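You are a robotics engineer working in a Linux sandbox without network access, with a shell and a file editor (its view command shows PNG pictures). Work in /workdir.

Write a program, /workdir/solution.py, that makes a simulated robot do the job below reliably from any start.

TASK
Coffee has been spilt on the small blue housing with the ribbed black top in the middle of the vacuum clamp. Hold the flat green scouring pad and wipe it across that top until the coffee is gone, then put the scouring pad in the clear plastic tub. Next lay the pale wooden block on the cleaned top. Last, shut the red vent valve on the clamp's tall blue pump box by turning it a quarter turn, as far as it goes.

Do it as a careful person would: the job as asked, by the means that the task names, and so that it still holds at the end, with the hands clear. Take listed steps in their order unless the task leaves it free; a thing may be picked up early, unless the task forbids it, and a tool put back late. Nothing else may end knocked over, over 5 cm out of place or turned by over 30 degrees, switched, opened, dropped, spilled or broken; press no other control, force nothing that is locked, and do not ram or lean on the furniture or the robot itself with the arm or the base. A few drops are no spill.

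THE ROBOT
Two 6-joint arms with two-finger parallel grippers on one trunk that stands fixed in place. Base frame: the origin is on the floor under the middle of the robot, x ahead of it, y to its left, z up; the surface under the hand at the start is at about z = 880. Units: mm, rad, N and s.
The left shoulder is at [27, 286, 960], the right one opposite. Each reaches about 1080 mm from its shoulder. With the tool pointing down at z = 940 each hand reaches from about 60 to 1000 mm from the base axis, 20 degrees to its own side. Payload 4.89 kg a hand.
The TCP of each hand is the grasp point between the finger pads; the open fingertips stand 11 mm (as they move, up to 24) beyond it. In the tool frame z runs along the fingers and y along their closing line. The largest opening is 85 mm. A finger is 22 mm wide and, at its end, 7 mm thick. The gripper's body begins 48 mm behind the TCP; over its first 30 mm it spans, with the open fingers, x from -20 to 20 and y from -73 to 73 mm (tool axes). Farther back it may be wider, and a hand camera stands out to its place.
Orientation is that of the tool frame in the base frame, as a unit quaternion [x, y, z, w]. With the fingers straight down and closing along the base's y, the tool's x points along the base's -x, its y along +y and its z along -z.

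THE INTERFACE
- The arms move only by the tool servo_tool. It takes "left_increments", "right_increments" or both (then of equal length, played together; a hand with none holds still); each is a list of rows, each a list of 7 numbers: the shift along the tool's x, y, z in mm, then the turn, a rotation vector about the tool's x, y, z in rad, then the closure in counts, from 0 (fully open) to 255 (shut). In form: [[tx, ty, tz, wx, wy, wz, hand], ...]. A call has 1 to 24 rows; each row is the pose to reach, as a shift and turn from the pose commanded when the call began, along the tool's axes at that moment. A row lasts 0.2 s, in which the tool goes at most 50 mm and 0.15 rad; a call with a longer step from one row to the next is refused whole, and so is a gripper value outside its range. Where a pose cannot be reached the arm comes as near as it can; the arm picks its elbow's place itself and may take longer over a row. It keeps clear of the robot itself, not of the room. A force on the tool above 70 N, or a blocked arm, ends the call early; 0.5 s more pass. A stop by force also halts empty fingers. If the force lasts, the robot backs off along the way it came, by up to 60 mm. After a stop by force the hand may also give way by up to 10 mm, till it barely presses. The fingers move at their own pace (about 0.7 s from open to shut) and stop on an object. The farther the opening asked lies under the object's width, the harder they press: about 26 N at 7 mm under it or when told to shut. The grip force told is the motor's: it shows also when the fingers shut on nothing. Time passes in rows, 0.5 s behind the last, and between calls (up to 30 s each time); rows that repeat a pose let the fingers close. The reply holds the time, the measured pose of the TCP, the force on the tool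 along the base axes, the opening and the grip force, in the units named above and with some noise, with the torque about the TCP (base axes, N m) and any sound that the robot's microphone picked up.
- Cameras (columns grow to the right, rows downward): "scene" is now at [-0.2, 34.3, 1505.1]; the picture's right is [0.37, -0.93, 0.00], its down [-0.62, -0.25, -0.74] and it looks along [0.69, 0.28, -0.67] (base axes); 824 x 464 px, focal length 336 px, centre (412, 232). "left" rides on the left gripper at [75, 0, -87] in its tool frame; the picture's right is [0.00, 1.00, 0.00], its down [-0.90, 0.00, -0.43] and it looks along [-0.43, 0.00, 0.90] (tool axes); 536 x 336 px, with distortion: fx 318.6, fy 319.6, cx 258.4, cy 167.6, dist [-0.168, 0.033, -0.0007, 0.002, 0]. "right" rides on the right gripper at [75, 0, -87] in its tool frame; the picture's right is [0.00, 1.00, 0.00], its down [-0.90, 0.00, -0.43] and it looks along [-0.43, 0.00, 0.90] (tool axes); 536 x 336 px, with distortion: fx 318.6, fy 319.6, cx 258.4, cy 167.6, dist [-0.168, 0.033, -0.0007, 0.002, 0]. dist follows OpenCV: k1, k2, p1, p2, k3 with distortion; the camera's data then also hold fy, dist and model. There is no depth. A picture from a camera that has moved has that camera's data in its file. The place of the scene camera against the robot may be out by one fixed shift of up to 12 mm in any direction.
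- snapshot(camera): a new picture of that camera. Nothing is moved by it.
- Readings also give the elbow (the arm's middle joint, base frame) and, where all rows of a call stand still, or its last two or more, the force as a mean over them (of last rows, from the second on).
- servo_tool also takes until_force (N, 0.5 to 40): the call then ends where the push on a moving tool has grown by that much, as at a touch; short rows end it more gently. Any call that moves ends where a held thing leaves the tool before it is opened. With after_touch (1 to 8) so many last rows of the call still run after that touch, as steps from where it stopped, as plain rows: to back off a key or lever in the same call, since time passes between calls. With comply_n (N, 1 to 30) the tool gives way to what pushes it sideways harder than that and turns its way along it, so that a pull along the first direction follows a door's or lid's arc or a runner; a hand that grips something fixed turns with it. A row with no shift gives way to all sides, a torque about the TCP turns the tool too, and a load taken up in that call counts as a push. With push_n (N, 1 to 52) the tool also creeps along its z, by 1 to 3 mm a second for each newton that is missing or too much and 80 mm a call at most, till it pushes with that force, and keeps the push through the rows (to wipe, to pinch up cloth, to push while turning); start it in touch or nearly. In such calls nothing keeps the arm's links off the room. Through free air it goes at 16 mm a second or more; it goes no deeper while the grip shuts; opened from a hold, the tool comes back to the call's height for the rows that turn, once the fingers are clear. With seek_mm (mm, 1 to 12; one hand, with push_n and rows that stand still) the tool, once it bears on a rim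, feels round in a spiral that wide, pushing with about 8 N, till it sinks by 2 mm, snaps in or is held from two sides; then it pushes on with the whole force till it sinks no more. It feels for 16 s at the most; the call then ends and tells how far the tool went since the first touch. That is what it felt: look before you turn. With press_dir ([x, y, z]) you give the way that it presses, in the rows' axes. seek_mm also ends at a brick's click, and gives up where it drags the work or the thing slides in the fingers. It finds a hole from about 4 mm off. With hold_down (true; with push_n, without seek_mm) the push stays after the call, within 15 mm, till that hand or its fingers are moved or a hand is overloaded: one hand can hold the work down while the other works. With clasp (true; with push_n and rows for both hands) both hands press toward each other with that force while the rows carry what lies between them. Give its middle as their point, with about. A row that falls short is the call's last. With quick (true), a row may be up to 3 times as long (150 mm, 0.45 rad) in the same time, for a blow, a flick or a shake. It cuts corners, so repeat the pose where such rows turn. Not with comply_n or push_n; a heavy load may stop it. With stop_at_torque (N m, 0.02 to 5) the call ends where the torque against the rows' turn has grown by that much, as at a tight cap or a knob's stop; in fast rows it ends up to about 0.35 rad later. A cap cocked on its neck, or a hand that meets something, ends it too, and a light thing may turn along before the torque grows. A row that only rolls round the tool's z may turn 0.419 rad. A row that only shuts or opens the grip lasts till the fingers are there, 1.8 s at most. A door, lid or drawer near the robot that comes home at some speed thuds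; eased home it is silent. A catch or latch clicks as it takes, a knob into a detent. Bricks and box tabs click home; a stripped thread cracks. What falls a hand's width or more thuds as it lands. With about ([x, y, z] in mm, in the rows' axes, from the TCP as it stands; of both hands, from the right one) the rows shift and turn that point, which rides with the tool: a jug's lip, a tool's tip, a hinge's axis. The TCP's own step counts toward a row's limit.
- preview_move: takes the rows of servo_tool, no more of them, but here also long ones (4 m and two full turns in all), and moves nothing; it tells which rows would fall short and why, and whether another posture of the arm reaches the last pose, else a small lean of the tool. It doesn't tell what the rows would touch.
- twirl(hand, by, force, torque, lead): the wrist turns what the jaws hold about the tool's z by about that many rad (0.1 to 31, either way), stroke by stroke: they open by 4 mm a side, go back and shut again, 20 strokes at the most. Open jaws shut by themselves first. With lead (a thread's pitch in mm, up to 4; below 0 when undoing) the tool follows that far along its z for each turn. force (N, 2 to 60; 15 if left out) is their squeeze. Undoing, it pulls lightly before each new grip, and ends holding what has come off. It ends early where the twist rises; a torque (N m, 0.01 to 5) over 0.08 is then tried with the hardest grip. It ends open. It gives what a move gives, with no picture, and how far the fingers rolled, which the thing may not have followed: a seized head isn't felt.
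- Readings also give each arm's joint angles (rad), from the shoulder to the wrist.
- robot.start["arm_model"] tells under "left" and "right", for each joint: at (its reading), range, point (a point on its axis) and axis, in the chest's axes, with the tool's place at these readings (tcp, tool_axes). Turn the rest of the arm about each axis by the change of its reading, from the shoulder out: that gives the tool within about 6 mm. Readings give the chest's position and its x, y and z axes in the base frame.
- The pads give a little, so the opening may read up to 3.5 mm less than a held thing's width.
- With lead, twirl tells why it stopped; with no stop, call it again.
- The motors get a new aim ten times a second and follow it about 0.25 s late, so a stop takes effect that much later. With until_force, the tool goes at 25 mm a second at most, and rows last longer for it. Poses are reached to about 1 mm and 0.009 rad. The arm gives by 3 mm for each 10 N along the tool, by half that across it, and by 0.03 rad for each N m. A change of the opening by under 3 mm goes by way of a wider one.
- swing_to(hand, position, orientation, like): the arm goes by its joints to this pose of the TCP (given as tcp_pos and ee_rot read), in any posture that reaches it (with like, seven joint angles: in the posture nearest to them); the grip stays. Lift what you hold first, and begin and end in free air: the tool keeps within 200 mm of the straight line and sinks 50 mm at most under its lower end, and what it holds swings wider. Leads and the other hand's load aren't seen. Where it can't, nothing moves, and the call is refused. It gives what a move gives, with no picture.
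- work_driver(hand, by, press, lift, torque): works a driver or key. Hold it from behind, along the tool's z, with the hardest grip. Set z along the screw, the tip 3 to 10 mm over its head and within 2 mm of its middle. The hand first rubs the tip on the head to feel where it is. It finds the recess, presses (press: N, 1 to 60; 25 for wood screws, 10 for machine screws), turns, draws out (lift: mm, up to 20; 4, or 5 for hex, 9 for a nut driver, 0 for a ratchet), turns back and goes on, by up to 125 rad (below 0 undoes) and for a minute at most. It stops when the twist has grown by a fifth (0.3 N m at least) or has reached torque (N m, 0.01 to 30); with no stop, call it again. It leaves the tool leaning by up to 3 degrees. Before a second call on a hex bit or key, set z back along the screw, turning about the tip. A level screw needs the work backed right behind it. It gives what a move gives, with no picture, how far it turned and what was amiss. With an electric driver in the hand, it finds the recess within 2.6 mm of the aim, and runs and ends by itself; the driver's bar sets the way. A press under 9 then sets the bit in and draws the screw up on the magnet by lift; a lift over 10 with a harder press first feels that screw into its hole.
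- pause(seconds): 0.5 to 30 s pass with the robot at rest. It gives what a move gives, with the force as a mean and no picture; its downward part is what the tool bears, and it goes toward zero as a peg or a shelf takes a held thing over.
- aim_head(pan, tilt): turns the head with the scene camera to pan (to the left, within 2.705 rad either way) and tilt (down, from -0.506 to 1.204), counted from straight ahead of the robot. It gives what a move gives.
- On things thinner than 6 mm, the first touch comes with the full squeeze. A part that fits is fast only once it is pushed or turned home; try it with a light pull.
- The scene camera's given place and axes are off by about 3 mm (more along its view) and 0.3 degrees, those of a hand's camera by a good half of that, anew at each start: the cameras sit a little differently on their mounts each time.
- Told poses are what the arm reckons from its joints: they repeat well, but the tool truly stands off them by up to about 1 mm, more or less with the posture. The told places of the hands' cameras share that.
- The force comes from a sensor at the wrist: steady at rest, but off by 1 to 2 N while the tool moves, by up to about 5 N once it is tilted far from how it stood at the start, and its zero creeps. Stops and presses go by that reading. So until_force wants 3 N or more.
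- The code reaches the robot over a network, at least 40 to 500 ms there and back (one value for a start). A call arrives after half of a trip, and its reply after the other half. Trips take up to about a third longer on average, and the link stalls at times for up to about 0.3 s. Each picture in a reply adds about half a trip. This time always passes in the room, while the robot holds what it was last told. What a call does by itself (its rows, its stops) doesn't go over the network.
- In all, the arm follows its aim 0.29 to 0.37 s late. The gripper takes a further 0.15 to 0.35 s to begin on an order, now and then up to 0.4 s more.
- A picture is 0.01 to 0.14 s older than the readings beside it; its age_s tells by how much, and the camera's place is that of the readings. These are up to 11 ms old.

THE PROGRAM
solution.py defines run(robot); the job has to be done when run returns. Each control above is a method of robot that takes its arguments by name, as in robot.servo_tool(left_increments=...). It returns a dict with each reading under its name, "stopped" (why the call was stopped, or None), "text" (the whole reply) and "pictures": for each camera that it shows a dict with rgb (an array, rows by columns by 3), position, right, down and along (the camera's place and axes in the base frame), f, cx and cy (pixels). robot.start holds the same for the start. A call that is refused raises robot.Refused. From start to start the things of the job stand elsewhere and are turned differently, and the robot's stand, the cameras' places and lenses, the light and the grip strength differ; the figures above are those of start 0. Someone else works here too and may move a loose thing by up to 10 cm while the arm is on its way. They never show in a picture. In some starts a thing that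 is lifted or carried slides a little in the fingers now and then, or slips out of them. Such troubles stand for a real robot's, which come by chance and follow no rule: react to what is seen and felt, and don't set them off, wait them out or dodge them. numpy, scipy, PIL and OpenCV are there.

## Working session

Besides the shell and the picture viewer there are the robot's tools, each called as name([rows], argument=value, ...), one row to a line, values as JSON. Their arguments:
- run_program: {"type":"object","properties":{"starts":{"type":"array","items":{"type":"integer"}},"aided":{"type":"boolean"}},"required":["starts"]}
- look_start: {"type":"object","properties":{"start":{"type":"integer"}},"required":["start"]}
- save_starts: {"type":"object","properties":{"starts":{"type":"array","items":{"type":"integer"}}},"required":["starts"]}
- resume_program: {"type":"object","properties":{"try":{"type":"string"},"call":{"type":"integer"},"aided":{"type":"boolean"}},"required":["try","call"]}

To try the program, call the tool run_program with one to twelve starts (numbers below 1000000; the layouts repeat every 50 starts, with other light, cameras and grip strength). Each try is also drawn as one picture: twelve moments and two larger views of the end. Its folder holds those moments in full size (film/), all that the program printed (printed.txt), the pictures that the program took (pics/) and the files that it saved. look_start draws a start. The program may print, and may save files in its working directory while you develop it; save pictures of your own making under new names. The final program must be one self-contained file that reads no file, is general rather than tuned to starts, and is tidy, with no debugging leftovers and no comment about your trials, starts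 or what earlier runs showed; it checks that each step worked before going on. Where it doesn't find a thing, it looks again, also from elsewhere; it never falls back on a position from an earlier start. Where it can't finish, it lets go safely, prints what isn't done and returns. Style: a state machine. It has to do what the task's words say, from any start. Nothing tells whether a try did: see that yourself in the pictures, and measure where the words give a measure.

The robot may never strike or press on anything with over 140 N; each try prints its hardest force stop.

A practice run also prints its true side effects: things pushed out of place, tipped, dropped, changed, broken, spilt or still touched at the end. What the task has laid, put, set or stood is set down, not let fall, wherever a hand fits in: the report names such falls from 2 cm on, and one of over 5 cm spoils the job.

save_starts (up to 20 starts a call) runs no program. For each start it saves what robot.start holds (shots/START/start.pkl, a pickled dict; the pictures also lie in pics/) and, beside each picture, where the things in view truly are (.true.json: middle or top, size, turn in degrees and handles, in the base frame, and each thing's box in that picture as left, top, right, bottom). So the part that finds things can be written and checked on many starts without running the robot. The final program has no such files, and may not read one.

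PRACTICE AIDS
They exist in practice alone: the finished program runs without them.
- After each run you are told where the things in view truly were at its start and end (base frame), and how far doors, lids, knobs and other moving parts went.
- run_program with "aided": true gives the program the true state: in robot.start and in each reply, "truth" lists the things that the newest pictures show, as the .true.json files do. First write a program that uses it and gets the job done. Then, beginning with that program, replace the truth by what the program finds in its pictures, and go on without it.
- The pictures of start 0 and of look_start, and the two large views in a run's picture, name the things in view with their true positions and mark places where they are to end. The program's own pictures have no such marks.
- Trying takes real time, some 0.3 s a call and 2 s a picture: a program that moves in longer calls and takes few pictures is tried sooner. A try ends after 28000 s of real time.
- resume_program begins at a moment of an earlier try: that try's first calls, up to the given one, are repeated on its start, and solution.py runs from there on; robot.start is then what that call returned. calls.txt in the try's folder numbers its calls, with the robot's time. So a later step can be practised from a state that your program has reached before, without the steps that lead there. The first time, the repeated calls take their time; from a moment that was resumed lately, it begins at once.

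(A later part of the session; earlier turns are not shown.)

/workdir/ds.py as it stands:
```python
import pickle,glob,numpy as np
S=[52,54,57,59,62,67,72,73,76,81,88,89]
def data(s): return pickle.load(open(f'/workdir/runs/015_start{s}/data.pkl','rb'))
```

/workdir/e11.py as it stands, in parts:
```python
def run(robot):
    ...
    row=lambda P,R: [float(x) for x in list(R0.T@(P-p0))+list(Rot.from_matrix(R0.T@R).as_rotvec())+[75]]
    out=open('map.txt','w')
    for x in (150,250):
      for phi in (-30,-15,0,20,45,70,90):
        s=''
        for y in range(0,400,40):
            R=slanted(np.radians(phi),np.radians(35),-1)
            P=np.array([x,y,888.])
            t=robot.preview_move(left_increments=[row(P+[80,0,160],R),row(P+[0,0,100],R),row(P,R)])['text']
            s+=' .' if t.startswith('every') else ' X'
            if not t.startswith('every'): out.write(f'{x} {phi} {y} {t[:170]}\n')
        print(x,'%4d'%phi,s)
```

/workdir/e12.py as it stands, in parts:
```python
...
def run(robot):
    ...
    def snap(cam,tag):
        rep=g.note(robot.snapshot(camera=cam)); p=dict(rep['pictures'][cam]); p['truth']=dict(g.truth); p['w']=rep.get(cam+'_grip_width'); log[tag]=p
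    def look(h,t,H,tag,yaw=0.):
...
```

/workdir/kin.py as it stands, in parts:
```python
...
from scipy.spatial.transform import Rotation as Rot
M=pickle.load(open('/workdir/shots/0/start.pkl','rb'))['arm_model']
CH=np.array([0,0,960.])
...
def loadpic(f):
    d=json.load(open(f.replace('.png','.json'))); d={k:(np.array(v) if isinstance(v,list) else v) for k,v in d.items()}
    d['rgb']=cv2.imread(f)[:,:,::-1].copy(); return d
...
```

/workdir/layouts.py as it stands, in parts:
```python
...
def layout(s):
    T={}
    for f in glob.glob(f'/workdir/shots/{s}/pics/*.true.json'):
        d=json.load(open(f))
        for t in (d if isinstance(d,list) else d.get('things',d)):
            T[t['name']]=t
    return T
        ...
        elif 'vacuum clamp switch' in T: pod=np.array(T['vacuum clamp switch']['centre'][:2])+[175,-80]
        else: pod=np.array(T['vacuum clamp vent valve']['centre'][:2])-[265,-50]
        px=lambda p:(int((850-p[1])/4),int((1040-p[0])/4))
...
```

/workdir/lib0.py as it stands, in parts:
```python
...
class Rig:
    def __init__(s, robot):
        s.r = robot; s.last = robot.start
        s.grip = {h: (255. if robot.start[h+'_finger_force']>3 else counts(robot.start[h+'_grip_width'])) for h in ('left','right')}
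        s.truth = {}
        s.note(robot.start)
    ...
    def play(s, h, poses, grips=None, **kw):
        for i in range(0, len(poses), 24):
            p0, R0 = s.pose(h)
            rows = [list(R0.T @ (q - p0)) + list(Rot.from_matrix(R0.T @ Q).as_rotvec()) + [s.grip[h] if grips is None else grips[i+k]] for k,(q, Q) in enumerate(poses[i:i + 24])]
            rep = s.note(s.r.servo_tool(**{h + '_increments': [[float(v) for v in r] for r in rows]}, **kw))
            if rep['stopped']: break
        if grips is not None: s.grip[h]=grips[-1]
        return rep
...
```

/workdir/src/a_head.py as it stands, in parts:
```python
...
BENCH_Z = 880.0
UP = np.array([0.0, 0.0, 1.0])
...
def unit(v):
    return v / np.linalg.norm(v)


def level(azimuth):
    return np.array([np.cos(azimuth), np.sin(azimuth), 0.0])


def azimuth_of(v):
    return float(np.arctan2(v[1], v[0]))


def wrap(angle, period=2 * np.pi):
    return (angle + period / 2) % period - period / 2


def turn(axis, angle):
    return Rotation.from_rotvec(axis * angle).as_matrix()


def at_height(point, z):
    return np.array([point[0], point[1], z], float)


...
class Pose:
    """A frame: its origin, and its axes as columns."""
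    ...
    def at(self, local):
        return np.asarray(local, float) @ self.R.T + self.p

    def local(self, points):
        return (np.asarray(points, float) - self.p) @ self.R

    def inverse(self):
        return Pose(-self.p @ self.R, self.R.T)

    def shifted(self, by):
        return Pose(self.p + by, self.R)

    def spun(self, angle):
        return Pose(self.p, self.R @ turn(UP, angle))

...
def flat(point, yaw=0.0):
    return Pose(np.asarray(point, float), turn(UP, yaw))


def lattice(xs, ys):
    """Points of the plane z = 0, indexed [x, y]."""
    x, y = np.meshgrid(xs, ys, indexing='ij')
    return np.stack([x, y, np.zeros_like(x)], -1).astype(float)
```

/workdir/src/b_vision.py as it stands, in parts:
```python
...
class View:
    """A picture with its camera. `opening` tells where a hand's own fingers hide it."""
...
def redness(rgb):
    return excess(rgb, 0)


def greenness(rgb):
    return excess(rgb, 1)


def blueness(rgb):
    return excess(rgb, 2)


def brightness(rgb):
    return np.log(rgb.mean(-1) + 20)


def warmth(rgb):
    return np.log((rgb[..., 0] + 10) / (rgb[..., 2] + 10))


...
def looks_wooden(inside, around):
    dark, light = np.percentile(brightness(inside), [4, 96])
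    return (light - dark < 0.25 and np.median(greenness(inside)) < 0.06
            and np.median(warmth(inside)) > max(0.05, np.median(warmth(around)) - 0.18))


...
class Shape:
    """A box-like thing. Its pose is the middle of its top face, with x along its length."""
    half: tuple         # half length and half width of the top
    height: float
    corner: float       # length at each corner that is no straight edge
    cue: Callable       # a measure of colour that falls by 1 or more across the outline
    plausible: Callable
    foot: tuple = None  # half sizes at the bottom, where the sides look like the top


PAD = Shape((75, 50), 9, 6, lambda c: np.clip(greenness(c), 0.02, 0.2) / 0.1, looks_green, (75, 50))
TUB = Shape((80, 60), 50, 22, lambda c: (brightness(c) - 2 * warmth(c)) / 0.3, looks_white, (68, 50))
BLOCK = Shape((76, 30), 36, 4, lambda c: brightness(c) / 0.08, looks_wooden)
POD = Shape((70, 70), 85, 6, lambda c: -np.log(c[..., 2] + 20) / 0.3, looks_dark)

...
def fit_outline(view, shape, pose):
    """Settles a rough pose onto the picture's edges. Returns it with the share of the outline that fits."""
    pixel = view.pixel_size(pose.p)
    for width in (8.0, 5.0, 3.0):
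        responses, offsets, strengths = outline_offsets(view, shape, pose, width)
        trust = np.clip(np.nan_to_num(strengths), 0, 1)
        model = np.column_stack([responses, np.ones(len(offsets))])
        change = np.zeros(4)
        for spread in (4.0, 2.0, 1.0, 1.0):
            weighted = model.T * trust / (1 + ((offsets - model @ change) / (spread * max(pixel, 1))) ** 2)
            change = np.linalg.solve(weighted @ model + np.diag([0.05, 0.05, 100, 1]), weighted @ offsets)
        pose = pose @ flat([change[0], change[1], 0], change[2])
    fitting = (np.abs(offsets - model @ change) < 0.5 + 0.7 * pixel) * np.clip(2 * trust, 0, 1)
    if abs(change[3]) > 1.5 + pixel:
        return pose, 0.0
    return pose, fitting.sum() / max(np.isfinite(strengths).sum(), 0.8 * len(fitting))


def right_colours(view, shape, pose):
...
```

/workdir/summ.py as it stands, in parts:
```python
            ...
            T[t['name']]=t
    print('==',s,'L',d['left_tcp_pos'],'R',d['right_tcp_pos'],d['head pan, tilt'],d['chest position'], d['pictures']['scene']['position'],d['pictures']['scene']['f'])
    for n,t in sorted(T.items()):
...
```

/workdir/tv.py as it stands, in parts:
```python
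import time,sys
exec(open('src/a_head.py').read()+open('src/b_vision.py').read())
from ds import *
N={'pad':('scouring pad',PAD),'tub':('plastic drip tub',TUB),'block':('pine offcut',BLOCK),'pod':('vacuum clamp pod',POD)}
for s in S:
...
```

```bash
cd /workdir; python3 - <<'E'
import re
s=open('src/b_vision.py').read()
s=s.replace("POD = Shape((70, 70), 85, 6, lambda c: -np.log(c[..., 2] + 20) / 0.3, looks_dark)","POD = Shape((70, 70), 10, 6, lambda c: -np.log(c[..., 2] + 20) / 0.3, looks_dark, (70, 70))")
s=s.replace("    if abs(change[3]) > 1.5 + pixel:","    global LAST; LAST=change[3]\n    if abs(change[3]) > 2 + pixel:")
open('/tmp/b.py','w').write(s)
exec(open('src/a_head.py').read()+s)
from ds import *
for s in S:
    d=data(s); line=f'{s} '
    for tag,name,sh,z in [('head','pine offcut',BLOCK,916),('block','pine offcut',BLOCK,916),('head','vacuum clamp pod',POD,965),('pod','vacuum clamp pod',POD,965),('inspect','vacuum clamp pod',POD,965)]:
        v=View(d[tag],d[tag]['w']); t=d[tag]['truth'][name]; c=np.array(t.get('centre',t.get('top')))
        p,q=fit_outline(v,sh,flat(at_height(c,z),np.radians(t['yaw']))); p,q=fit_outline(v,sh,p); e=p.p-c
        line+=f'| {e[0]:.1f} {e[1]:.1f} q{q:.2f} g{LAST:.1f} '
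        if sh is BLOCK:
            def f(i,a):
                global line
                line+='rng %.2f w %.2f/%.2f'%(np.ptp(np.percentile(brightness(i),[4,96])),np.median(warmth(i)),np.median(warmth(a)))
            right_colours(v,Shape(sh.half,36,4,None,f),p)
    print(line)
E
```

```text
52 | -3.9 -1.2 q0.97 g0.6 rng 0.31 w 0.35/0.42| -2.2 1.3 q0.82 g-0.7 rng 0.26 w 0.44/0.47| -2.7 -2.8 q0.68 g-0.2 | -0.4 -1.8 q1.00 g-1.2 | 0.7 -1.6 q0.53 g-1.9 
54 | -10.2 4.3 q0.82 g-0.6 rng 0.10 w 0.24/0.26| -1.4 -1.4 q1.00 g-1.0 rng 0.11 w 0.26/0.27| -8.8 3.6 q0.79 g-1.6 | -0.0 -0.3 q1.00 g-1.6 | 0.1 -0.1 q0.82 g-2.3 
57 | -6.2 -3.8 q1.00 g-0.6 rng 0.09 w 0.31/0.35| 0.1 0.9 q0.95 g-0.8 rng 0.11 w 0.21/0.22| -5.6 -1.1 q0.86 g-1.7 | -1.9 -0.4 q1.00 g-1.2 | -1.2 -1.7 q0.95 g-1.8 
59 | -13.8 -1.0 q1.00 g-1.2 rng 0.10 w 0.26/0.30| 2.7 0.8 q0.95 g-0.8 rng 0.10 w 0.27/0.31| -12.6 1.9 q0.75 g-1.7 | -3.3 -1.6 q1.00 g-1.8 | -1.3 -4.4 q0.85 g-2.7 
62 | -5.0 -4.7 q1.00 g-0.6 rng 0.36 w 0.32/0.40| 1.2 3.0 q0.95 g-0.8 rng 0.29 w 0.32/0.34| -1.3 -4.7 q0.86 g-1.9 | -2.0 -3.0 q1.00 g-1.5 | 3.1 -2.7 q0.93 g-2.4 
67 | -6.7 6.9 q0.95 g-0.6 rng 0.10 w 0.26/0.29| 0.9 -0.7 q1.00 g-0.9 rng 0.12 w 0.29/0.30| -7.4 9.4 q0.87 g-2.2 | -0.5 -0.2 q1.00 g-0.9 | 0.5 -4.3 q0.85 g-2.1 
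72 | 16.3 -3.6 q0.36 g-1.3 rng 0.38 w 0.23/0.24| -3.2 -2.1 q1.00 g-0.4 rng 0.16 w 0.13/0.14| -9.6 12.2 q0.72 g-2.4 | -1.3 -1.9 q1.00 g-1.5 | -1.2 1.0 q0.68 g-2.1 
73 | -0.3 -2.5 q0.91 g-0.3 rng 0.09 w 0.28/0.30| -1.1 0.4 q1.00 g-0.7 rng 0.11 w 0.27/0.27| -0.1 -2.3 q0.82 g-1.1 | -2.2 -2.9 q1.00 g-1.7 | 5.1 -3.4 q0.95 g-2.4 
76 | 8.1 5.6 q0.95 g-0.4 rng 0.12 w 0.22/0.26| 0.6 2.9 q0.97 g-0.5 rng 0.13 w 0.21/0.23| 11.8 5.5 q0.70 g-0.6 | -2.4 1.7 q1.00 g-1.6 | -1.2 -1.5 q0.93 g-2.4 
81 | 0.6 0.1 q1.00 g1.4 rng 0.27 w 0.44/0.51| -1.2 -2.9 q0.97 g0.1 rng 0.22 w 0.38/0.37| -2.2 -4.6 q0.81 g-0.5 | -2.1 -2.1 q1.00 g-1.5 | 0.1 -2.6 q0.80 g-2.2 
88 | -2.7 -9.7 q0.95 g-0.7 rng 0.10 w 0.26/0.29| 0.8 -0.3 q1.00 g-0.5 rng 0.13 w 0.23/0.27| -1.0 -7.8 q0.80 g-1.5 | -0.7 -0.6 q1.00 g-1.8 | 0.9 -2.7 q0.78 g-2.5 
89 | -3.5 10.5 q1.00 g-0.2 rng 0.14 w 0.23/0.31| -4.2 -0.5 q1.00 g-0.2 rng 0.15 w 0.19/0.22| 0.2 12.2 q0.77 g-2.0 | -1.2 2.2 q1.00 g-1.6 | -1.7 0.2 q1.00 g-2.2 
```

```bash
cd /workdir; grep -E "^150 (70|90|20) (0|40|120) " runs/014_start1/map.txt | cut -c1-170; python3 - <<'E'
s=open('src/b_vision.py').read()
s=s.replace("POD = Shape((70, 70), 85, 6, lambda c: -np.log(c[..., 2] + 20) / 0.3, looks_dark)","POD = Shape((68.5, 68.5), 10, 6, lambda c: -np.log(c[..., 2] + 20) / 0.3, looks_dark, (68.5, 68.5), BENCH_Z + 75)")
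s=s.replace("    foot: tuple = None  # half sizes at the bottom, where the sides look like the top\n","    foot: tuple = None  # half sizes at the bottom, where the sides look like the top\n    stands_on: float = BENCH_Z\n\n    @property\n    def top(self):\n        return self.stands_on + self.height\n")
s=s.replace("light - dark < 0.25","light - dark < 0.45").replace("abs(change[3]) > 1.5 + pixel","abs(change[3]) > 1.5 + 1.5 * pixel")
s+='''
def blue_parts_beside(view, pod):
    """Whether the clamp's control strip and pump box show before and behind this top."""
    spots = pod.p + np.array([[[-165, -40, -55], [-165, 30, -55], [260, 30, 85], [260, 60, 85]]])
    blue = blueness(view.colours(spots))
    return np.sum(blue > 0.06) >= max(2, np.isfinite(blue).sum() - 1)


def bench_edge(view, nearest, farthest):
    """The x between these two where the wooden top ends toward the robot, or None."""
    xs = np.arange(nearest, farthest, 0.5)
    colours = view.colours(lattice(xs, view.origin[1] + np.arange(-200, 200, 4)) + UP * BENCH_Z)
    rise = ndimage.gaussian_filter1d(colours[..., 0] - colours[..., 2], 2.5, axis=0, order=1, mode='nearest')
    seen = np.isfinite(rise).sum(1)
    strength = np.nansum(np.clip(rise, -6, 6), 1) / np.maximum(seen, 25)
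    best = int(strength.argmax())
    return float(xs[best]) if strength[best] > 0.8 and 0 < best < len(xs) - 1 else None


def pad_lies_at(view, pad):
    """Whether the picture is green inside this outline of the pad and nowhere around it."""
    grid = lattice(np.arange(-111, 112, 3), np.arange(-87, 88, 3))
    green = greenness(view.colours(pad.at(grid)))
    beyond = (np.abs(grid[..., :2]) - PAD.half).max(-1)
    inside, around = green[beyond < -4], green[beyond > 12]
    return np.sum(inside < 0.06) + np.sum(around > 0.1) <= 0.06 * np.isfinite(inside).sum()


def green_patch(view, plane):
    """The points of the plane, in its own axes and 3 mm apart, that look green."""
    grid = lattice(np.arange(-180, 181, 3), np.arange(-150, 151, 3))
    return grid[greenness(view.colours(plane.at(grid))) > 0.1]


def coffee_area(view, pod):
    """The brown area on the ribbed top, in square mm."""
    grid = lattice(np.arange(-62, 63), np.arange(-62, 63))
    tint = warmth(cv2.GaussianBlur(view.colours(pod.at(grid)), (5, 5), 1.2))
    return int(ndimage.binary_opening(tint > np.nanpercentile(tint, 20) + 0.25, np.ones((3, 3))).sum())


def locate_valve(view, guess):
    """The red knob seen from above: its axis, with x along its pointer. None if it isn't there."""
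    steps = np.arange(-60, 60.1, 0.5)
    grid = lattice(steps, steps) + guess
    parts, count = ndimage.label(ndimage.binary_closing(redness(view.colours(grid)) > 0.15, iterations=4))
    if not count:
        return None
    knob = ndimage.binary_fill_holes(parts == 1 + np.bincount(parts.ravel())[1:].argmax())
    depth = ndimage.distance_transform_edt(knob) * 0.5
    centre = grid[depth > depth.max() - 0.5].mean(0)
    spokes = grid[knob] - centre
    pointer = spokes[np.linalg.norm(spokes, axis=1) > depth.max() + 3]
    if not 11 < depth.max() < 23 or len(pointer) < 40:
        return None
    return flat(centre, azimuth_of(np.median(pointer, 0)))

'''
open('src/b_vision.py','w').write(s)
exec(open('src/a_head.py').read()+s)
from ds import *
import kin
for s in S:
    d=data(s); T=d['valve']['truth']; c=np.array(T['vacuum clamp vent valve']['centre']); pod=np.array(T['vacuum clamp pod']['top'])
    p=locate_valve(View(d['valve'],85),c)
    v=View(d['inspect'],85)
    print(s,(p.p-c).round(1),round(np.degrees(p.yaw),1),coffee_area(v,flat(pod)),[None if e is None else round(e-pod[0]+228,1) for e in [bench_edge(View(d[t],d[t]['w']),pod[0]-300,pod[0]-212) for t in ('inspect','head','pod','pad')]],blue_parts_beside(View(d['head']),flat(pod)))
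for n in (36,45,52,59):
    print(coffee_area(View(kin.loadpic(f'runs/010_start16/pics/0{n}_right.png'),85),flat([558,-210,965])))
E
```

```text
150 20 0 left hand would fall short: row 2, 3 (row 2: the arm would meet the robot's body; short by 34.0 mm and 0.0 rad; no clear posture reaches the last pose from here;
150 20 40 left hand would fall short: row 2, 3 (row 2: the arm would meet the robot's body; short by 46.0 mm and 0.0 rad; no clear posture reaches the last pose from here
150 20 120 left hand would fall short: row 2, 3 (row 2: the arm would meet the robot's body; short by 28.0 mm and 0.0 rad; no clear posture reaches the last pose from her
150 70 0 left hand would fall short: row 2, 3 (row 2: the arm would meet the other arm; short by 80.0 mm and 0.0 rad; no clear posture reaches the last pose from here; it
150 90 0 left hand would fall short: row 2, 3 (row 2: the arm would meet the other arm; short by 9.0 mm and 0.0 rad; no clear posture reaches the last pose from here; it 
150 90 40 left hand would fall short: row 3 (row 3: the arm would meet the other arm; short by 15.0 mm and 0.0 rad; no clear posture reaches the last pose from here; it d
52 [-4.5 -1.4  0. ] -30.4 8424 [np.float64(-2.0), np.float64(-25.0), None, None] True
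54 [-4.8 -0.7  0. ] -28.5 8290 [np.float64(-1.0), np.float64(-28.5), None, np.float64(-14.0)] True
57 [-6.1 -1.2  0. ] -28.0 8314 [np.float64(-4.5), np.float64(-69.0), None, np.float64(-3.5)] False
59 [-6.4 -1.4  0. ] -26.0 8199 [np.float64(-2.5), np.float64(-48.0), None, np.float64(-0.5)] False
62 [-4.7 -1.8  0. ] -24.1 8193 [np.float64(2.5), np.float64(-69.0), None, np.float64(0.0)] True
67 [-4.9  0.5  0. ] -26.0 8393 [np.float64(0.5), np.float64(-69.5), None, np.float64(-13.5)] True
72 [-3.6 -0.7  0. ] -27.9 8337 [np.float64(-4.0), np.float64(-70.5), None, None] True
73 [-5.8 -3.2  0. ] -23.9 8299 [np.float64(4.5), np.float64(-67.0), None, np.float64(-4.5)] True
76 [-4.9  2.6  0. ] -25.0 8333 [np.float64(-2.0), np.float64(-36.0), None, np.float64(-7.0)] True
81 [-5. -2.  0.] -23.6 8357 [np.float64(-1.5), np.float64(-10.0), None, None] False
88 [-4.3 -2.2  0. ] -27.8 8175 [np.float64(1.5), None, None, np.float64(-1.5)] TrueTraceback (most recent call last):
  File "<stdin>", line 71, in <module>
AttributeError: 'NoneType' object has no attribute 'p'
```

```bash
cd /workdir; python3 - <<'E'
s=open('src/b_vision.py').read()
s=s.replace("""    blue = blueness(view.colours(spots))
    return np.sum(blue > 0.06) >= max(2, np.isfinite(blue).sum() - 1)""","""    tint = warmth(view.colours(spots))
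    return np.sum(tint < -0.15) >= max(2, np.isfinite(tint).sum() - 1)""")
s=s.replace("ndimage.gaussian_filter1d(colours[..., 0] - colours[..., 2], 2.5","ndimage.gaussian_filter1d(np.maximum(colours[..., 0] - colours[..., 2], 0), 2.5")
open('src/b_vision.py','w').write(s)
E
cat > src/c_arm.py <<'E'

# ---------------------------------------------------------------- arms

WRIST_BEHIND_TCP = 242.0
WRIST_LINK = 100.0
WRIST_OFFSET = 130.0        # of the wrist from the plane of the arm
MAX_STRETCH = 808.0         # from the shoulder to the forearm's end
MAX_ROLL = 2.93
MAST = np.array([-78.0, 0.0, 0.0])
CAMERA = np.array([75.0, 0.0, -87.0])
CAMERA_LEAN = np.radians(18)
HAND_POINTS = np.array([[sx * x + shift, sy * y, z] for sx in (-1, 1) for sy in (-1, 1) for x, shift, y, z in
                        [(11, 0, 30, 22), (20, 0, 73, -48), (20, 80, 28, -62), (55, 0, 55, -200)]], float)


class Setback(Exception):
    """A step didn't go as planned."""


class Dropped(Setback):
    """What the hand held has left it."""


def fingertip(opening):
    """How far the fingertips stand beyond the TCP."""
    return float(np.interp(opening, [0, 20, 40, 52, 60, 70, 80, 85], [24, 23.8, 22.5, 20.8, 19, 16.5, 13, 11]))


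def fingers_down(yaw, lean=0.0):
    """The tool's axes with the camera on the side opposite to `yaw`, the fingers leaning toward the camera."""
    return turn(UP, yaw) @ np.diag([-1.0, 1.0, -1.0]) @ turn(np.eye(3)[1], lean)


def subdivide(start, poses, step, turn_step):
    rows = []
    for goal in poses:
        rotation = Rotation.from_matrix(start.R.T @ goal.R).as_rotvec()
        count = int(max(np.linalg.norm(goal.p - start.p) / step, np.linalg.norm(rotation) / turn_step)) + 1
        rows += [Pose(start.p + (goal.p - start.p) * k / count, start.R @ turn(rotation, k / count))
                 for k in range(1, count + 1)]
        start = goal
    return rows


class Cell:
    """The link to the robot, its newest readings, and what stands high on the bench."""

    def __init__(self, robot):
        self.robot = robot
        self.readings = dict(robot.start)
        self.pod = None

    def call(self, control, **arguments):
        try:
            reply = getattr(self.robot, control)(**arguments)
        except self.robot.Refused as refusal:
            raise Setback(f'{control} was refused: {refusal}') from refusal
        self.readings.update(reply)
        return reply

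    def headroom(self, points, margin, lowest=0.0):
        """How far the points stay above the clamp's housing and pump box, and above `lowest` elsewhere."""
        tops = np.full(len(points), lowest)
        x, y, _ = np.abs(self.pod.local(points)).T
        tops[np.maximum(x, y) < 70 + margin] = max(self.pod.p[2], lowest)
        x, y, _ = np.abs(self.pod.local(points) - [270, 0, 0]).T
        tops[(x < 55 + margin) & (y < 95 + margin)] = self.pod.p[2] + 110
        return float((points[:, 2] - tops).min())

    def lift_for_travel(self, points):
        if self.pod is None:
            return max(BENCH_Z + 250 - points[:, 2].min(), 0.0)
        return max(45 - self.headroom(points, 20, TUB.top - 15), 0.0)


class Arm:
    def __init__(self, cell, name):
        self.cell, self.name = cell, name
        self.side = 1 if name == 'left' else -1
        self.base = np.add(cell.readings['chest position'], cell.readings['arm_model'][name]['point'][0])
        self.opening = 85.0
        self.load = None                    # corners of the held thing, in the tool's axes
        self.camera_error = np.zeros(3)     # in the tool's axes

    def reading(self, name):
        return np.asarray(self.cell.readings[f'{self.name}_{name}'], float)

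    @property
    def pose(self):
        return Pose(self.reading('tcp_pos'), Rotation.from_quat(self.reading('ee_rot')).as_matrix())

    @property
    def points(self):
        return HAND_POINTS if self.load is None else np.vstack([HAND_POINTS, self.load])

    def grips(self, least, most):
        return least <= self.reading('grip_width') <= most and self.reading('finger_force') > 3

    # Where the arm can go

    def posture(self, p, z):
        """For a TCP and finger direction: the wrist from the base, the arm plane's normal, the wrist link."""
        wrist = p - WRIST_BEHIND_TCP * z - self.base
        heading = azimuth_of(wrist) + self.side * np.arcsin(min(WRIST_OFFSET / np.hypot(*wrist[:2]), 1.0))
        normal = level(heading + np.pi / 2)
        return wrist, normal, unit(np.cross(z, normal))

    def roll(self, pose):
        """The last joint's angle."""
        link = self.posture(pose.p, pose.R[:, 2])[2]
        return float(np.arctan2(-link @ pose.R[:, 1], -link @ pose.R[:, 0]))

    def strain(self, pose):
        """Small for a comfortable pose, infinite for one that the arm can't take."""
        wrist, normal, link = self.posture(pose.p, pose.R[:, 2])
        stretch = np.linalg.norm(np.cross(wrist - WRIST_LINK * link, normal))
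        other_shoulder = self.base * [1, -0.68, 1]
        roll = abs(self.roll(pose))
        slack = np.array([MAX_STRETCH - stretch,
                          np.hypot(*wrist[:2]) - np.interp(wrist[2], [70, 300], [280, 210]),
                          np.hypot(*(wrist + self.base - MAST)[:2]) - 88,
                          np.hypot(*(wrist + self.base - other_shoulder)[:2]) - 190,
                          (MAX_ROLL - roll) * 100])
        if slack.min() < 0 or (self.cell.pod and self.cell.headroom(pose.at(HAND_POINTS[1::4]), 0) < -25):
            return np.inf
        return float(np.exp(-slack / 25).sum() + 0.03 * roll ** 2)

    def effort(self, pose):
        return self.strain(pose) + 0.05 * abs(self.roll(pose) - self.roll(self.pose))

    def route(self, goal):
        """Poses that swing the wrist round the base to above the goal, high enough over everything."""
        start = self.pose
        ends = []
        for pose in (start, goal):
            wrist = self.posture(pose.p, pose.R[:, 2])[0]
            ends.append([azimuth_of(wrist), np.hypot(*wrist[:2]), pose.p[2], self.roll(pose), *pose.R[:, 2]])
        poses = []
        for bearing, radius, height, roll, *z in np.linspace(*ends, 60):
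            z = unit(np.array(z))
            p = at_height(self.base + level(bearing) * radius + WRIST_BEHIND_TCP * z, height)
            x = -turn(-z, roll) @ self.posture(p, z)[2]
            poses.append(Pose(p, np.column_stack([x, np.cross(z, x), z])))
        heights = np.array([pose.p[2] + self.cell.lift_for_travel(pose.at(self.points)) for pose in poses])
        heights = np.minimum(np.maximum.accumulate(heights), np.maximum.accumulate(heights[::-1])[::-1])
        route = []
        for pose, height in zip(poses, heights):
            pose = Pose(at_height(pose.p, height), pose.R)
            if len(route) > 1 and len(subdivide(route[-2], [pose], 34, 0.125)) == 1:
                route.pop()
            route.append(pose)
        return route

    def can_follow(self, poses):
        picks = np.unique(np.linspace(0, len(poses) - 1, 24).round().astype(int))
        rows = self.rows([poses[k] for k in picks], [self.opening] * len(picks))
        return 'fall short' not in self.cell.call('preview_move', **rows)['text']

    def choose(self, plans, costs=None):
        """Index of the easiest plan (a pose to travel to, and poses that follow it) that the arm can carry out."""
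        efforts = np.array([self.effort(plan[0]) + max(map(self.strain, plan)) for plan in plans])
        efforts += 0 if costs is None else costs
        for index in np.argsort(efforts)[:12]:
            if np.isfinite(efforts[index]) and self.can_follow(self.route(plans[index][0]) + plans[index]):
                return int(index)
        raise Setback(f'the {self.name} arm finds no way there')

    # Moving

    def rows(self, poses, openings):
        steps = [self.pose.inverse() @ pose for pose in poses]
        rows = [[*step.p, *Rotation.from_matrix(step.R).as_rotvec(), (85 - opening) * 3]
                for step, opening in zip(steps, openings)]
        return {f'{self.name}_increments': np.array(rows).tolist()}

    def play(self, poses, openings, **options):
        """Runs one row a pose. Returns whether the force or torque asked for in `options` ended it."""
        for first in range(0, len(poses), 24):
            part = slice(first, first + 24)
            stopped = self.cell.call('servo_tool', **self.rows(poses[part], openings[part]), **options)['stopped']
            self.opening = openings[part][-1]
            if self.load is not None and ('left the tool' in (stopped or '') or self.reading('grip_width') < 2):
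                self.load = None
                raise Dropped(f'it slipped out of the {self.name} hand')
            if stopped and 'asked' in stopped:
                return True
            if stopped:
                raise Setback(stopped)
            if 'push_n' not in options and np.linalg.norm(self.pose.p - poses[part][-1].p) > 8:
                raise Setback(f'the {self.name} arm fell short')
        return False

    def move(self, *poses, step=34.0, turn_step=0.125, opening=None, **options):
        poses = subdivide(self.pose, poses, step, turn_step)
        return self.play(poses, [self.opening if opening is None else opening] * len(poses), **options)

    def shift(self, by, **options):
        return self.move(self.pose.shifted(by), **options)

    def travel(self, goal, opening=None):
        """Goes to the goal, or to a safe height above it."""
        self.move(*self.route(goal), opening=opening)

    def feel_to(self, goal, force=5.0, step=5.0):
        """Moves slowly; returns whether something was touched on the way."""
        return self.move(goal, step=step, until_force=force)

    def set_jaws(self, opening):
        self.play([self.pose], [opening])

    # Looking

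    def picture(self):
        picture = self.cell.call('snapshot', camera=self.name)['pictures'][self.name]
        view = View(picture, float(self.reading('grip_width')))
        view.origin = view.origin - self.pose.R @ self.camera_error
        return view

    def look_down(self, point, height, yaws=np.radians(np.arange(0, 360, 30))):
        """A picture from straight above the point."""
        turns = [fingers_down(yaw, CAMERA_LEAN) for yaw in yaws]
        plans = [[Pose(point + UP * height - R @ CAMERA, R)] for R in turns]
        self.travel(plans[self.choose(plans)][0], opening=85.0 if self.load is None else None)
        return self.picture()

    def calibrate(self, point, height, measure):
        """Measures a thing from two sides: what differs is the error of the camera's mount. Returns its pose."""
        first, before = measure(self.look_down(point, height)), self.pose.R
        if first is None:
            raise Setback('nothing is in sight to check the camera on')
        opposite = azimuth_of(before[:, 0]) + np.radians([-50, -25, 0, 25, 50])
        second, after = measure(self.look_down(point, height, opposite)), self.pose.R
        if second is None or np.linalg.norm(first.p - second.p) > 16:
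            raise Setback('two views of the same thing disagree')
        across = turn(np.eye(3)[1], -CAMERA_LEAN)[:, :2]
        error = across @ np.linalg.lstsq((before - after) @ across, first.p - second.p, rcond=None)[0]
        self.camera_error = self.camera_error + error
        return second.shifted(-after @ error)

E
cat > src/d_plan.py <<'E'

# ---------------------------------------------------------------- planning for the pad

BITE = 30.0                     # how far the fingers reach over the pad's edge
SCOOP = np.radians(35)          # the fingers' slant when they take the pad
SCOOP_OPENING = 60.0
BALANCE = 14.0                  # how far the pad's middle stays behind the bench's edge


def gap(centres, yaw, half, box):
    """The distance from rectangles at these centres to a (pose, half sizes) box; below 0 where they overlap."""
    pose, box_half = box
    own, other = turn(UP, yaw)[:2, :2], pose.R[:2, :2]
    axes = np.hstack([own, other])
    reach = np.abs(axes.T @ own) @ half + np.abs(axes.T @ other) @ box_half
    return (np.abs((centres - pose.p)[..., :2] @ axes) - reach).max(-1)


def clearance(centres, yaw, half, boxes):
    return np.min([gap(centres, yaw, half, box) for box in boxes], 0)


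@dataclass
class Edge:
    """The pad as seen from one of its edges: `frame` has x from that edge across the pad."""
    frame: Pose
    depth: float    # half size across
    width: float    # half size along the edge

    def near_edge(self, raised, offset=0.0):
        """A point of the edge's underside, with the pad hinged up about its far edge."""
        span = 2 * self.depth
        return self.frame.at([self.depth - span * np.cos(raised), offset, span * np.sin(raised) - PAD.height])

    def hinged(self, raised):
        R = self.frame.R @ turn(np.eye(3)[1], raised)
        return Pose(self.near_edge(raised) + R @ [self.depth, 0, PAD.height], R)

    def scoop_pose(self, offset, raised, opening):
        """The slanted hand with its lower finger under the edge."""
        along, across, normal = self.hinged(SCOOP).R.T
        p = self.near_edge(raised, offset) + along * (BITE - fingertip(opening)) + normal * opening / 2
        return Pose(p, np.column_stack([across, normal, along]))

    def scoop_entry(self, offset):
        """Poses before and under the overhanging edge."""
        under = self.scoop_pose(offset, 0.0, SCOOP_OPENING).shifted(-8 * UP)
        return [under.shifted(-40 * self.frame.R[:, 0]), under]

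    def scoop_offset(self, edge_x, margin):
        """The place along the edge, nearest its middle, where the lower finger clears the bench; or None."""
        for offset in sorted(np.arange(14 - self.width, self.width - 13), key=abs):
            finger = [[back - self.depth, offset + side * half, 0]
                      for back, half in ((BITE * np.cos(SCOOP), 11), (-30, 19)) for side in (-1, 1)]
            if self.frame.at(finger)[:, 0].max() < edge_x - margin:
                return float(offset)
        return None


def edges_of(pad):
    return [Edge(pad.spun(k * np.pi / 2), PAD.half[k % 2], PAD.half[1 - k % 2]) for k in range(4)]


def scoop_options(arm, pad, edge_x, boxes, margin):
    """(cost, edge, offset) for each edge by which the pad can be taken where it lies."""
    options = []
    for edge in edges_of(pad):
        offset = edge.scoop_offset(edge_x, margin) if abs(edge.frame.yaw) < 1.5 else None
        if offset is None:
            continue
        hand = edge.frame.at([-edge.depth - 55, offset, 0])
        cost = max(map(arm.strain, edge.scoop_entry(offset))) + abs(offset) / 60
        if np.isfinite(cost) and clearance(hand, edge.frame.yaw, (85, 20), boxes) > margin:
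            options.append((cost, edge, offset))
    return sorted(options, key=lambda option: option[0])


def push_opening(edge):
    return min(2 * edge.width - 32, 78.0)


def push_poses(edge, stand_off):
    """The two ways in which both fingertips can stand beside this edge."""
    p = at_height(edge.frame.at([-edge.depth - 11 - stand_off, 0, 0]), BENCH_Z + 2.5 + fingertip(push_opening(edge)))
    return [Pose(p, fingers_down(edge.frame.yaw + flip)) for flip in (0.0, np.pi)]


def plan_push(arm, pad, edge_x, boxes, barred_edges, barred_ys, cell=6.0, most=4):
    """The first of a few straight pushes that bring the pad to where it can be taken.

    Returns (edge, room behind the fingers, shift of the pad). The cost of reaching such a place is
    worked backward over a grid of pad places, one push at a time.
    """
    xs = edge_x + BALANCE + cell * np.arange(max(pad.p[0] - edge_x + 120, 220) // cell)
    ys = pad.p[1] + cell * np.arange(-85, 56)
    places = lattice(xs, ys) + UP * PAD.top
    here = (int(np.abs(xs - pad.p[0]).argmin()), 85)

    to_go = np.full(places.shape[:2], np.inf)
    for i, j in np.ndindex(4, len(ys) // 2):
        options = scoop_options(arm, Pose(places[i, 2 * j + 1], pad.R), edge_x, boxes, 9.0)
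        if options and all(abs(ys[2 * j + 1] - y) > 25 for y in barred_ys):
            to_go[i, 2 * j:2 * j + 2] = 400 * options[0][0] - 15 * i

    moves = []
    for number, edge in enumerate(edges_of(pad)):
        if number in barred_edges:
            continue
        inward, half = edge.frame.R[:, 0], (12, push_opening(edge) / 2 + 18)
        fingers = clearance(places - inward * (edge.depth + 12), edge.frame.yaw, half, boxes)
        fingers[here] = clearance(pad.p - inward * (edge.depth + 12), edge.frame.yaw, half, boxes)
        radius = np.linalg.norm((places - inward * (edge.depth + 12) - arm.base)[..., :2], axis=-1)
        room = np.minimum(clearance(places, pad.yaw, PAD.half, boxes), fingers)
        toll = cell * (1 + np.interp(room, [-20, -3, 3, 15], [300, 30, 4, 0])
                       + np.interp(radius, [200, 255, 275], [100, 10, 0])
                       + np.interp(places[..., 0] - edge_x, [BALANCE, 40], [3, 0]))
        entry = np.where(fingers > 6, np.interp(fingers, [6, 22], [700, 250]), np.inf)
        if not np.isfinite(min(map(arm.strain, push_poses(edge, 6)))):
            entry[here] = np.inf
        for slew in np.linspace(-1, 1, 7) * np.arctan(17 / edge.depth):
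            moves.append((edge, fingers[here], level(edge.frame.yaw + slew)[:2], toll * (1 + abs(slew)), entry))

    longest = 65
    first, least = None, np.inf
    for _ in range(most):
        after = np.pad(to_go, longest, constant_values=np.inf)
        for edge, room, direction, toll, entry in moves:
            tolls, paid = np.pad(toll, longest, constant_values=np.inf), entry.copy()
            for length in range(1, longest):
                i, j = np.rint(direction * length).astype(int)
                there = np.s_[longest + i:longest + i + len(xs), longest + j:longest + j + len(ys)]
                paid += tolls[there]
                total = paid + after[there]
                np.minimum(to_go, total, out=to_go)
                if total[here] < least:
                    first, least = (edge, room, at_height(places[here[0] + i, here[1] + j] - pad.p, 0)), total[here]
    if first is None:
        raise Setback("there is no way to slide the pad to the bench's edge")
    return first


def leaning_in(tub):
    """The pad is longer than the tub's floor: it lies with one end on the floor and the other on the rim."""
    R = tub.R @ turn(np.eye(3)[1], np.radians(21))
    foot = tub.at([47, 0, 4 - TUB.height])
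    return Pose(foot + R @ [-PAD.half[0], 0, PAD.height], R)

E
cat > tp.py <<'E'
import time,sys,pickle
exec(''.join(open(f'src/{n}.py').read() for n in ('a_head','b_vision','c_arm','d_plan')))
from layouts import layout
class R: start=pickle.load(open('shots/0/start.pkl','rb'))
for s in map(int,sys.argv[1:]) if len(sys.argv)>1 else range(40):
    T=layout(s)
    if 'vacuum clamp pod' in T: pod=np.array(T['vacuum clamp pod']['top'][:2])
    else: pod=np.array(T['vacuum clamp switch']['centre'][:2])+[175,-80]
    cell=Cell(R); cell.pod=flat(at_height(pod,965)); arm=Arm(cell,'left'); xe=pod[0]-228
    g=lambda n,sh: flat(at_height(T[n]['centre'],sh.top),np.radians(T[n]['yaw']))
    pad=g('scouring pad',PAD); boxes=[(g('plastic drip tub',TUB),TUB.half),(g('pine offcut',BLOCK),BLOCK.half),(cell.pod.shifted([66,0,0]),(274,130))]
    line=f'{s} xe{xe:.0f} pad {pad.p[:2]} {np.degrees(wrap(pad.yaw,np.pi)):.0f}: '; t0=time.time()
    for k in range(6):
        o=scoop_options(arm,pad,xe,boxes,4)
        if o: line+=f" GRASP c{o[0][0]:.2f} d{o[0][1].depth} phi{np.degrees(o[0][1].frame.yaw):.0f} off{o[0][2]} at {pad.p[0]-xe:.0f},{pad.p[1]:.0f}"; break
        try: e,room,sh=plan_push(arm,pad,xe,boxes,set(),[])
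        except Setback as x: line+='FAIL'; break
        mc=min(clearance(pad.p+sh*t,pad.yaw,PAD.half,boxes) for t in np.linspace(0,1,30))
        line+=f' [{sh[0]:.0f},{sh[1]:.0f} slew{np.degrees(wrap(azimuth_of(sh)-e.frame.yaw)):.0f} r{min(room,99):.0f} c{min(mc,99):.0f}]'; pad=pad.shifted(sh)
    print(line,f'{time.time()-t0:.1f}s')
E
python3 tp.py
```

```text
0 xe280 pad [460. 170.] -9:  [-166,24 slew1 r99 c71] GRASP c0.50 d50 phi81 off26.0 at 14,194 0.4s
1 xe330 pad [389. 108.] 4:  [-27,0 slew-4 r69 c70] GRASP c0.16 d75 phi4 off0.0 at 32,108 0.2s
2 xe280 pad [542. 144.] -77:  [-248,-54 slew-1 r61 c43] GRASP c0.29 d50 phi13 off0.0 at 14,90 0.5s
3 xe330 pad [398. 178.] 24:  [-36,-12 slew-6 r63 c87] GRASP c0.05 d75 phi24 off0.0 at 32,166 0.4s
4 xe280 pad [320. 163.] -90:  [-26,-96 slew-15 r99 c19] GRASP c0.26 d50 phi-0 off0.0 at 14,67 0.3s
5 xe280 pad [432.  87.] -77:  [-138,-18 slew-6 r73 c20] GRASP c0.33 d50 phi13 off0.0 at 14,69 0.5s
6 xe230 pad [318. 317.] -63:  [-20,-24 slew23 r53 c66] [-18,-24 slew26 r73 c95] [-18,-24 slew26 r98 c99] [-18,-24 slew26 r99 c99] GRASP c0.51 d50 phi27 off1.0 at 14,221 1.8s
7 xe230 pad [353.  15.] 39:  [-19,-6 slew-21 r49 c3] [-6,0 slew-39 r63 c3] [-6,0 slew-39 r66 c3] [-6,0 slew-39 r69 c3] [-6,0 slew-39 r71 c3] [-18,-6 slew-21 r74 c-3] 2.4s
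8 xe330 pad [394. 156.] 57:  [-50,30 slew2 r68 c90] GRASP c0.07 d75 phi57 off0.0 at 14,186 0.5s
9 xe280 pad [419. 343.] 83:  [-119,12 slew1 r99 c99] GRASP c0.59 d75 phi83 off31.0 at 20,355 0.5s
10 xe330 pad [412. 103.] -61:  [-68,-18 slew-14 r99 c27] GRASP c0.15 d50 phi29 off3.0 at 14,85 0.5s
11 xe280 pad [346. 114.] -35:  [-52,42 slew-4 r41 c55] GRASP c0.40 d50 phi55 off16.0 at 14,156 0.4s
12 xe230 pad [391. 111.] 77:  [-141,66 slew-12 r99 c16] GRASP c0.82 d75 phi77 off24.0 at 20,177 0.5s
13 xe230 pad [353. 120.] -28:  [-109,54 slew2 r99 c99] GRASP c0.48 d50 phi62 off18.0 at 14,174 0.4s
14 xe230 pad [360. 191.] 74:  [-110,30 slew1 r17 c41] GRASP c0.49 d75 phi74 off22.0 at 20,221 0.5s
15 xe330 pad [393. 240.] -26:  [-43,18 slew3 r99 c89] GRASP c0.46 d50 phi64 off26.0 at 20,258 0.4s
16 xe330 pad [396.  33.] -87:  [-52,0 slew-3 r59 c35] GRASP c0.08 d50 phi3 off0.0 at 14,33 0.3s
17 xe230 pad [270.  92.] -90:  [-26,6 slew-13 r16 c40] GRASP c0.47 d50 phi-0 off0.0 at 14,98 0.3s
18 xe280 pad [475.  64.] -2:  [-163,6 slew-0 r89 c91] GRASP c0.28 d75 phi-2 off0.0 at 32,70 0.2s
19 xe330 pad [399. 164.] 34:  [-43,-24 slew-5 r99 c99] GRASP c0.06 d75 phi34 off0.0 at 26,140 0.4s
20 xe230 pad [292. 253.] -54:  [-48,-36 slew1 r99 c99] GRASP c0.40 d50 phi36 off7.0 at 14,217 0.4s
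21 xe330 pad [580.  71.] -90:  [-236,0 slew0 r44 c26] GRASP c0.11 d50 phi-0 off0.0 at 14,71 0.3s
22 xe230 pad [439. 262.] -76:  [-195,-96 slew12 r99 c64] GRASP c0.41 d50 phi14 off0.0 at 14,166 0.5s
23 xe230 pad [347. 408.] -84:  [-19,144 slew2 r52 c75] [-84,-6 slew-2 r58 c81] GRASP c0.55 d75 phi-84 off-27.0 at 14,546 0.9s
24 xe230 pad [337. 377.] -71:  [-33,162 slew-7 r99 c99] [-54,-18 slew-1 r99 c99] GRASP c0.52 d75 phi-71 off-20.0 at 20,521 0.9s
25 xe330 pad [418. 172.] 54:  [-68,48 slew1 r75 c62] GRASP c0.11 d75 phi54 off5.0 at 20,220 0.4s
26 xe280 pad [340. 439.] -82:  [-40,6 slew-17 r99 c99] GRASP c0.79 d75 phi-82 off-29.0 at 20,445 0.4s
27 xe330 pad [619.  58.] 85:  [-275,24 slew0 r25 c9] GRASP c0.28 d50 phi-5 off0.0 at 14,82 0.5s
28 xe230 pad [339. 202.] -44:  [-89,-72 slew-7 r79 c23] GRASP c0.61 d50 phi46 off20.0 at 20,130 0.4s
29 xe280 pad [345.  12.] -2:  [-33,6 slew-8 r87 c89] GRASP c0.49 d75 phi-2 off0.0 at 32,18 0.2s
30 xe230 pad [402. 273.] -4:  [-38,-186 slew-8 r73 c59] [-102,6 slew1 r99 c99] GRASP c0.45 d75 phi-4 off0.0 at 32,93 0.4s
31 xe280 pad [446. 203.] 64:  [-152,72 slew1 r99 c99] GRASP c0.15 d75 phi64 off7.0 at 14,275 0.5s
32 xe280 pad [342.  -1.] 51:  [-30,-24 slew-12 r72 c15] GRASP c0.99 d50 phi-39 off-37.0 at 32,-25 0.4s
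33 xe330 pad [435.  53.] 48:  [-73,42 slew12 r91 c7] GRASP c0.86 d75 phi48 off15.0 at 32,95 0.4s
34 xe330 pad [451. 237.] 14:  [-89,-48 slew14 r45 c69] GRASP c0.52 d75 phi14 off0.0 at 32,189 0.4s
35 xe280 pad [394. 107.] 41:  [-94,108 slew0 r44 c32] GRASP c0.07 d75 phi41 off0.0 at 20,215 0.4s
36 xe230 pad [409. 416.] 4:  [-27,324 slew1 r60 c71] [-120,18 slew-13 r99 c99] GRASP c0.47 d75 phi4 off0.0 at 32,758 0.4s
37 xe230 pad [349.  80.] 61:  [-105,114 slew-18 r74 c70] GRASP c0.29 d75 phi61 off4.0 at 14,194 0.5s
38 xe280 pad [416.  95.] 18:  [-104,-36 slew1 r62 c85] GRASP c0.34 d75 phi18 off0.0 at 32,59 0.4s
39 xe280 pad [370.  52.] 50:  [-76,102 slew-13 r91 c92] GRASP c0.27 d75 phi50 off0.0 at 14,154 0.4s
```

```bash
cd /workdir; python3 - <<'E'
s=open('src/d_plan.py').read()
a=s.index('def plan_push'); b=s.index('def leaning_in')
s=s[:a]+'''def finger_room(centres, edge, boxes):
    """How far the pushing fingers, which spread upward, stay from other things with the pad at these centres."""
    fingers = centres - edge.frame.R[:, 0] * (edge.depth + 12)
    return np.min([gap(fingers, edge.frame.yaw, (12, push_opening(edge) / 2 + 7 + (box[0].p[2] - BENCH_Z) / 4), box)
                   for box in boxes], 0)


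def plan_push(arm, pad, edge_x, boxes, barred_yaws, barred_ys, cell=6.0, longest=65, most=4):
    """The first of a few straight pushes that bring the pad to where it can be taken: (edge, shift of the pad).

    The cost of reaching such a place is worked backward over a grid of pad places, one push at a time.
    """
    xs = edge_x + BALANCE + cell * np.arange(max(pad.p[0] - edge_x + 120, 220) // cell)
    ys = pad.p[1] + cell * np.arange(-85, 55)
    places = lattice(xs, ys) + UP * PAD.top
    here = (int(np.abs(xs - pad.p[0]).argmin()), 85)
    places[here] = pad.p

    to_go = np.full(places.shape[:2], np.inf)
    for i, j in np.ndindex(4, len(ys)):
        if ys[j] < arm.base[1] + 120 and all(abs(ys[j] - y) > 25 for y in barred_ys):
            options = scoop_options(arm, Pose(places[i, j], pad.R), edge_x, boxes, 9.0)
            to_go[i, j] = 500 * options[0][0] - 15 * i if options else np.inf

    moves = []
    for edge in edges_of(pad):
        fingers = finger_room(places, edge, boxes)
        room = np.minimum(clearance(places, pad.yaw, PAD.half, boxes), fingers)
        radius = np.linalg.norm((places - edge.frame.R[:, 0] * (edge.depth + 12) - arm.base)[..., :2], axis=-1)
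        toll = cell * (1 + np.interp(room, [-20, -3, 3, 15], [300, 30, 4, 0])
                       + np.interp(radius, [PUSH_RADIUS - 10, PUSH_RADIUS, PUSH_RADIUS + 20], [300, 5, 0])
                       + np.interp(places[..., 0] - edge_x, [BALANCE, 40], [3, 0]))
        entry = np.where(fingers > 6, np.interp(fingers, [6, 22], [700, 250]), np.inf)
        if any(abs(wrap(edge.frame.yaw - yaw)) < 0.3 for yaw in barred_yaws):
            entry[here] = np.inf
        widest = np.arctan(17 / edge.depth)
        for slew in np.linspace(-widest, widest, 7):
            steps = np.rint(np.outer(np.arange(1, longest), level(edge.frame.yaw + slew)[:2])).astype(int)
            steady = np.abs(wrap(np.arctan2(steps[:, 1], steps[:, 0]) - edge.frame.yaw)) < widest + 0.04
            moves.append((edge, steps, steady, np.pad(toll * (1 + abs(slew)), longest, constant_values=np.inf), entry))

    first, least = None, np.inf
    for _ in range(most):
        after = np.pad(to_go, longest, constant_values=np.inf)
        for edge, steps, steady, toll, entry in moves:
            paid = entry.copy()
            for (i, j), may_end in zip(steps, steady):
                there = np.s_[longest + i:longest + i + len(xs), longest + j:longest + j + len(ys)]
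                paid += toll[there]
                if may_end:
                    total = paid + after[there]
                    np.minimum(to_go, total, out=to_go)
                    if total[here] < least:
                        first, least = (edge, places[here[0] + i, here[1] + j] - pad.p), total[here]
    if first is None:
        raise Setback("there is no way to slide the pad to the bench's edge")
    return first


'''+s[b:]
s=s.replace("BALANCE = 14.0 ","PUSH_RADIUS = 255.0             # the least distance of a pushing hand from its arm's base\nBALANCE = 14.0 ")
s=s.replace("""        hand = edge.frame.at([-edge.depth - 55, offset, 0])
        cost = max(map(arm.strain, edge.scoop_entry(offset))) + abs(offset) / 60
        if np.isfinite(cost) and clearance(hand, edge.frame.yaw, (85, 20), boxes) > margin:""","""        hand, camera = edge.frame.at([[-edge.depth - 55, offset, 0], [-edge.depth - 70, offset + 70, 0]])
        room = min(clearance(hand, edge.frame.yaw, (85, 20), boxes), clearance(camera, edge.frame.yaw, (50, 35), boxes))
        cost = max(map(arm.strain, edge.scoop_entry(offset))) + abs(offset) / 60
        if np.isfinite(cost) and room > margin:""")
open('src/d_plan.py','w').write(s)
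t=open('tp.py').read()
t=t.replace("cell.pod.shifted([66,0,0])","cell.pod.shifted([66,0,-75])").replace("e,room,sh=plan_push(arm,pad,xe,boxes,set(),[])","e,sh=plan_push(arm,pad,xe,boxes,[],[]); room=finger_room(pad.p,e,boxes)")
open('tp.py','w').write(t)
E
python3 tp.py 6 7 23 24 26 32 36
cat > e14.py <<'E'
def run(robot):
    cell=Cell(robot); L=Arm(cell,'left'); Rr=Arm(cell,'right')
    Rr.travel(Pose(np.array([380,-520,1280.]),fingers_down(0)))
    L.travel(Pose(np.array([400,420,1150.]),fingers_down(0)))
    print(L.roll(L.pose),cell.readings['left_joint angles'],Rr.roll(Rr.pose),cell.readings['right_joint angles'])
    for z in (900,1000,1100):
        for yaw in (-90,0,60,150):
            s=''
            for r in range(170,290,15):
                P=Pose(np.array([60.+r,420,z]),fingers_down(np.radians(yaw)))
                s+=' .' if L.can_follow([Pose(np.array([400,420,z]),P.R),P]) else ' X'
            print(z,'%4d'%yaw,s)
E
cat src/a_head.py src/b_vision.py src/c_arm.py e14.py > solution.py
```

```text
6 xe230 pad [318. 317.] -63:  [-20,84 slew-14 r63 c66] [-18,84 slew-15 r72 c86] [-36,-6 slew-18 r92 c99] GRASP c1.04 d75 phi-63 off-6.0 at 14,479 2.2s
7 xe230 pad [353.  15.] 39:  [-97,114 slew1 r7 c9] GRASP c0.43 d75 phi39 off0.0 at 26,129 0.8s
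23 xe230 pad [347. 408.] -84:  [-25,120 slew6 r52 c75] [-78,-6 slew-2 r65 c88] GRASP c0.56 d75 phi-84 off-27.0 at 14,522 1.2s
24 xe230 pad [337. 377.] -71:  [-33,168 slew-8 r99 c99] [-60,-12 slew-8 r96 c99] GRASP c0.36 d75 phi-71 off-13.0 at 14,533 1.3s
26 xe280 pad [340. 439.] -82:  [-46,6 slew-15 r99 c99] GRASP c0.69 d75 phi-82 off-23.0 at 14,445 0.6s
32 xe280 pad [342.  -1.] 51:  [-42,-36 slew-10 r71 c7] GRASP c0.71 d50 phi-39 off-18.0 at 20,-37 0.8s
36 xe230 pad [409. 416.] 4:  [-57,-12 slew8 r55 c71] [-42,-264 slew-13 r99 c17] [-48,-6 slew3 r45 c67] GRASP c0.44 d75 phi4 off0.0 at 32,134 0.8s
```

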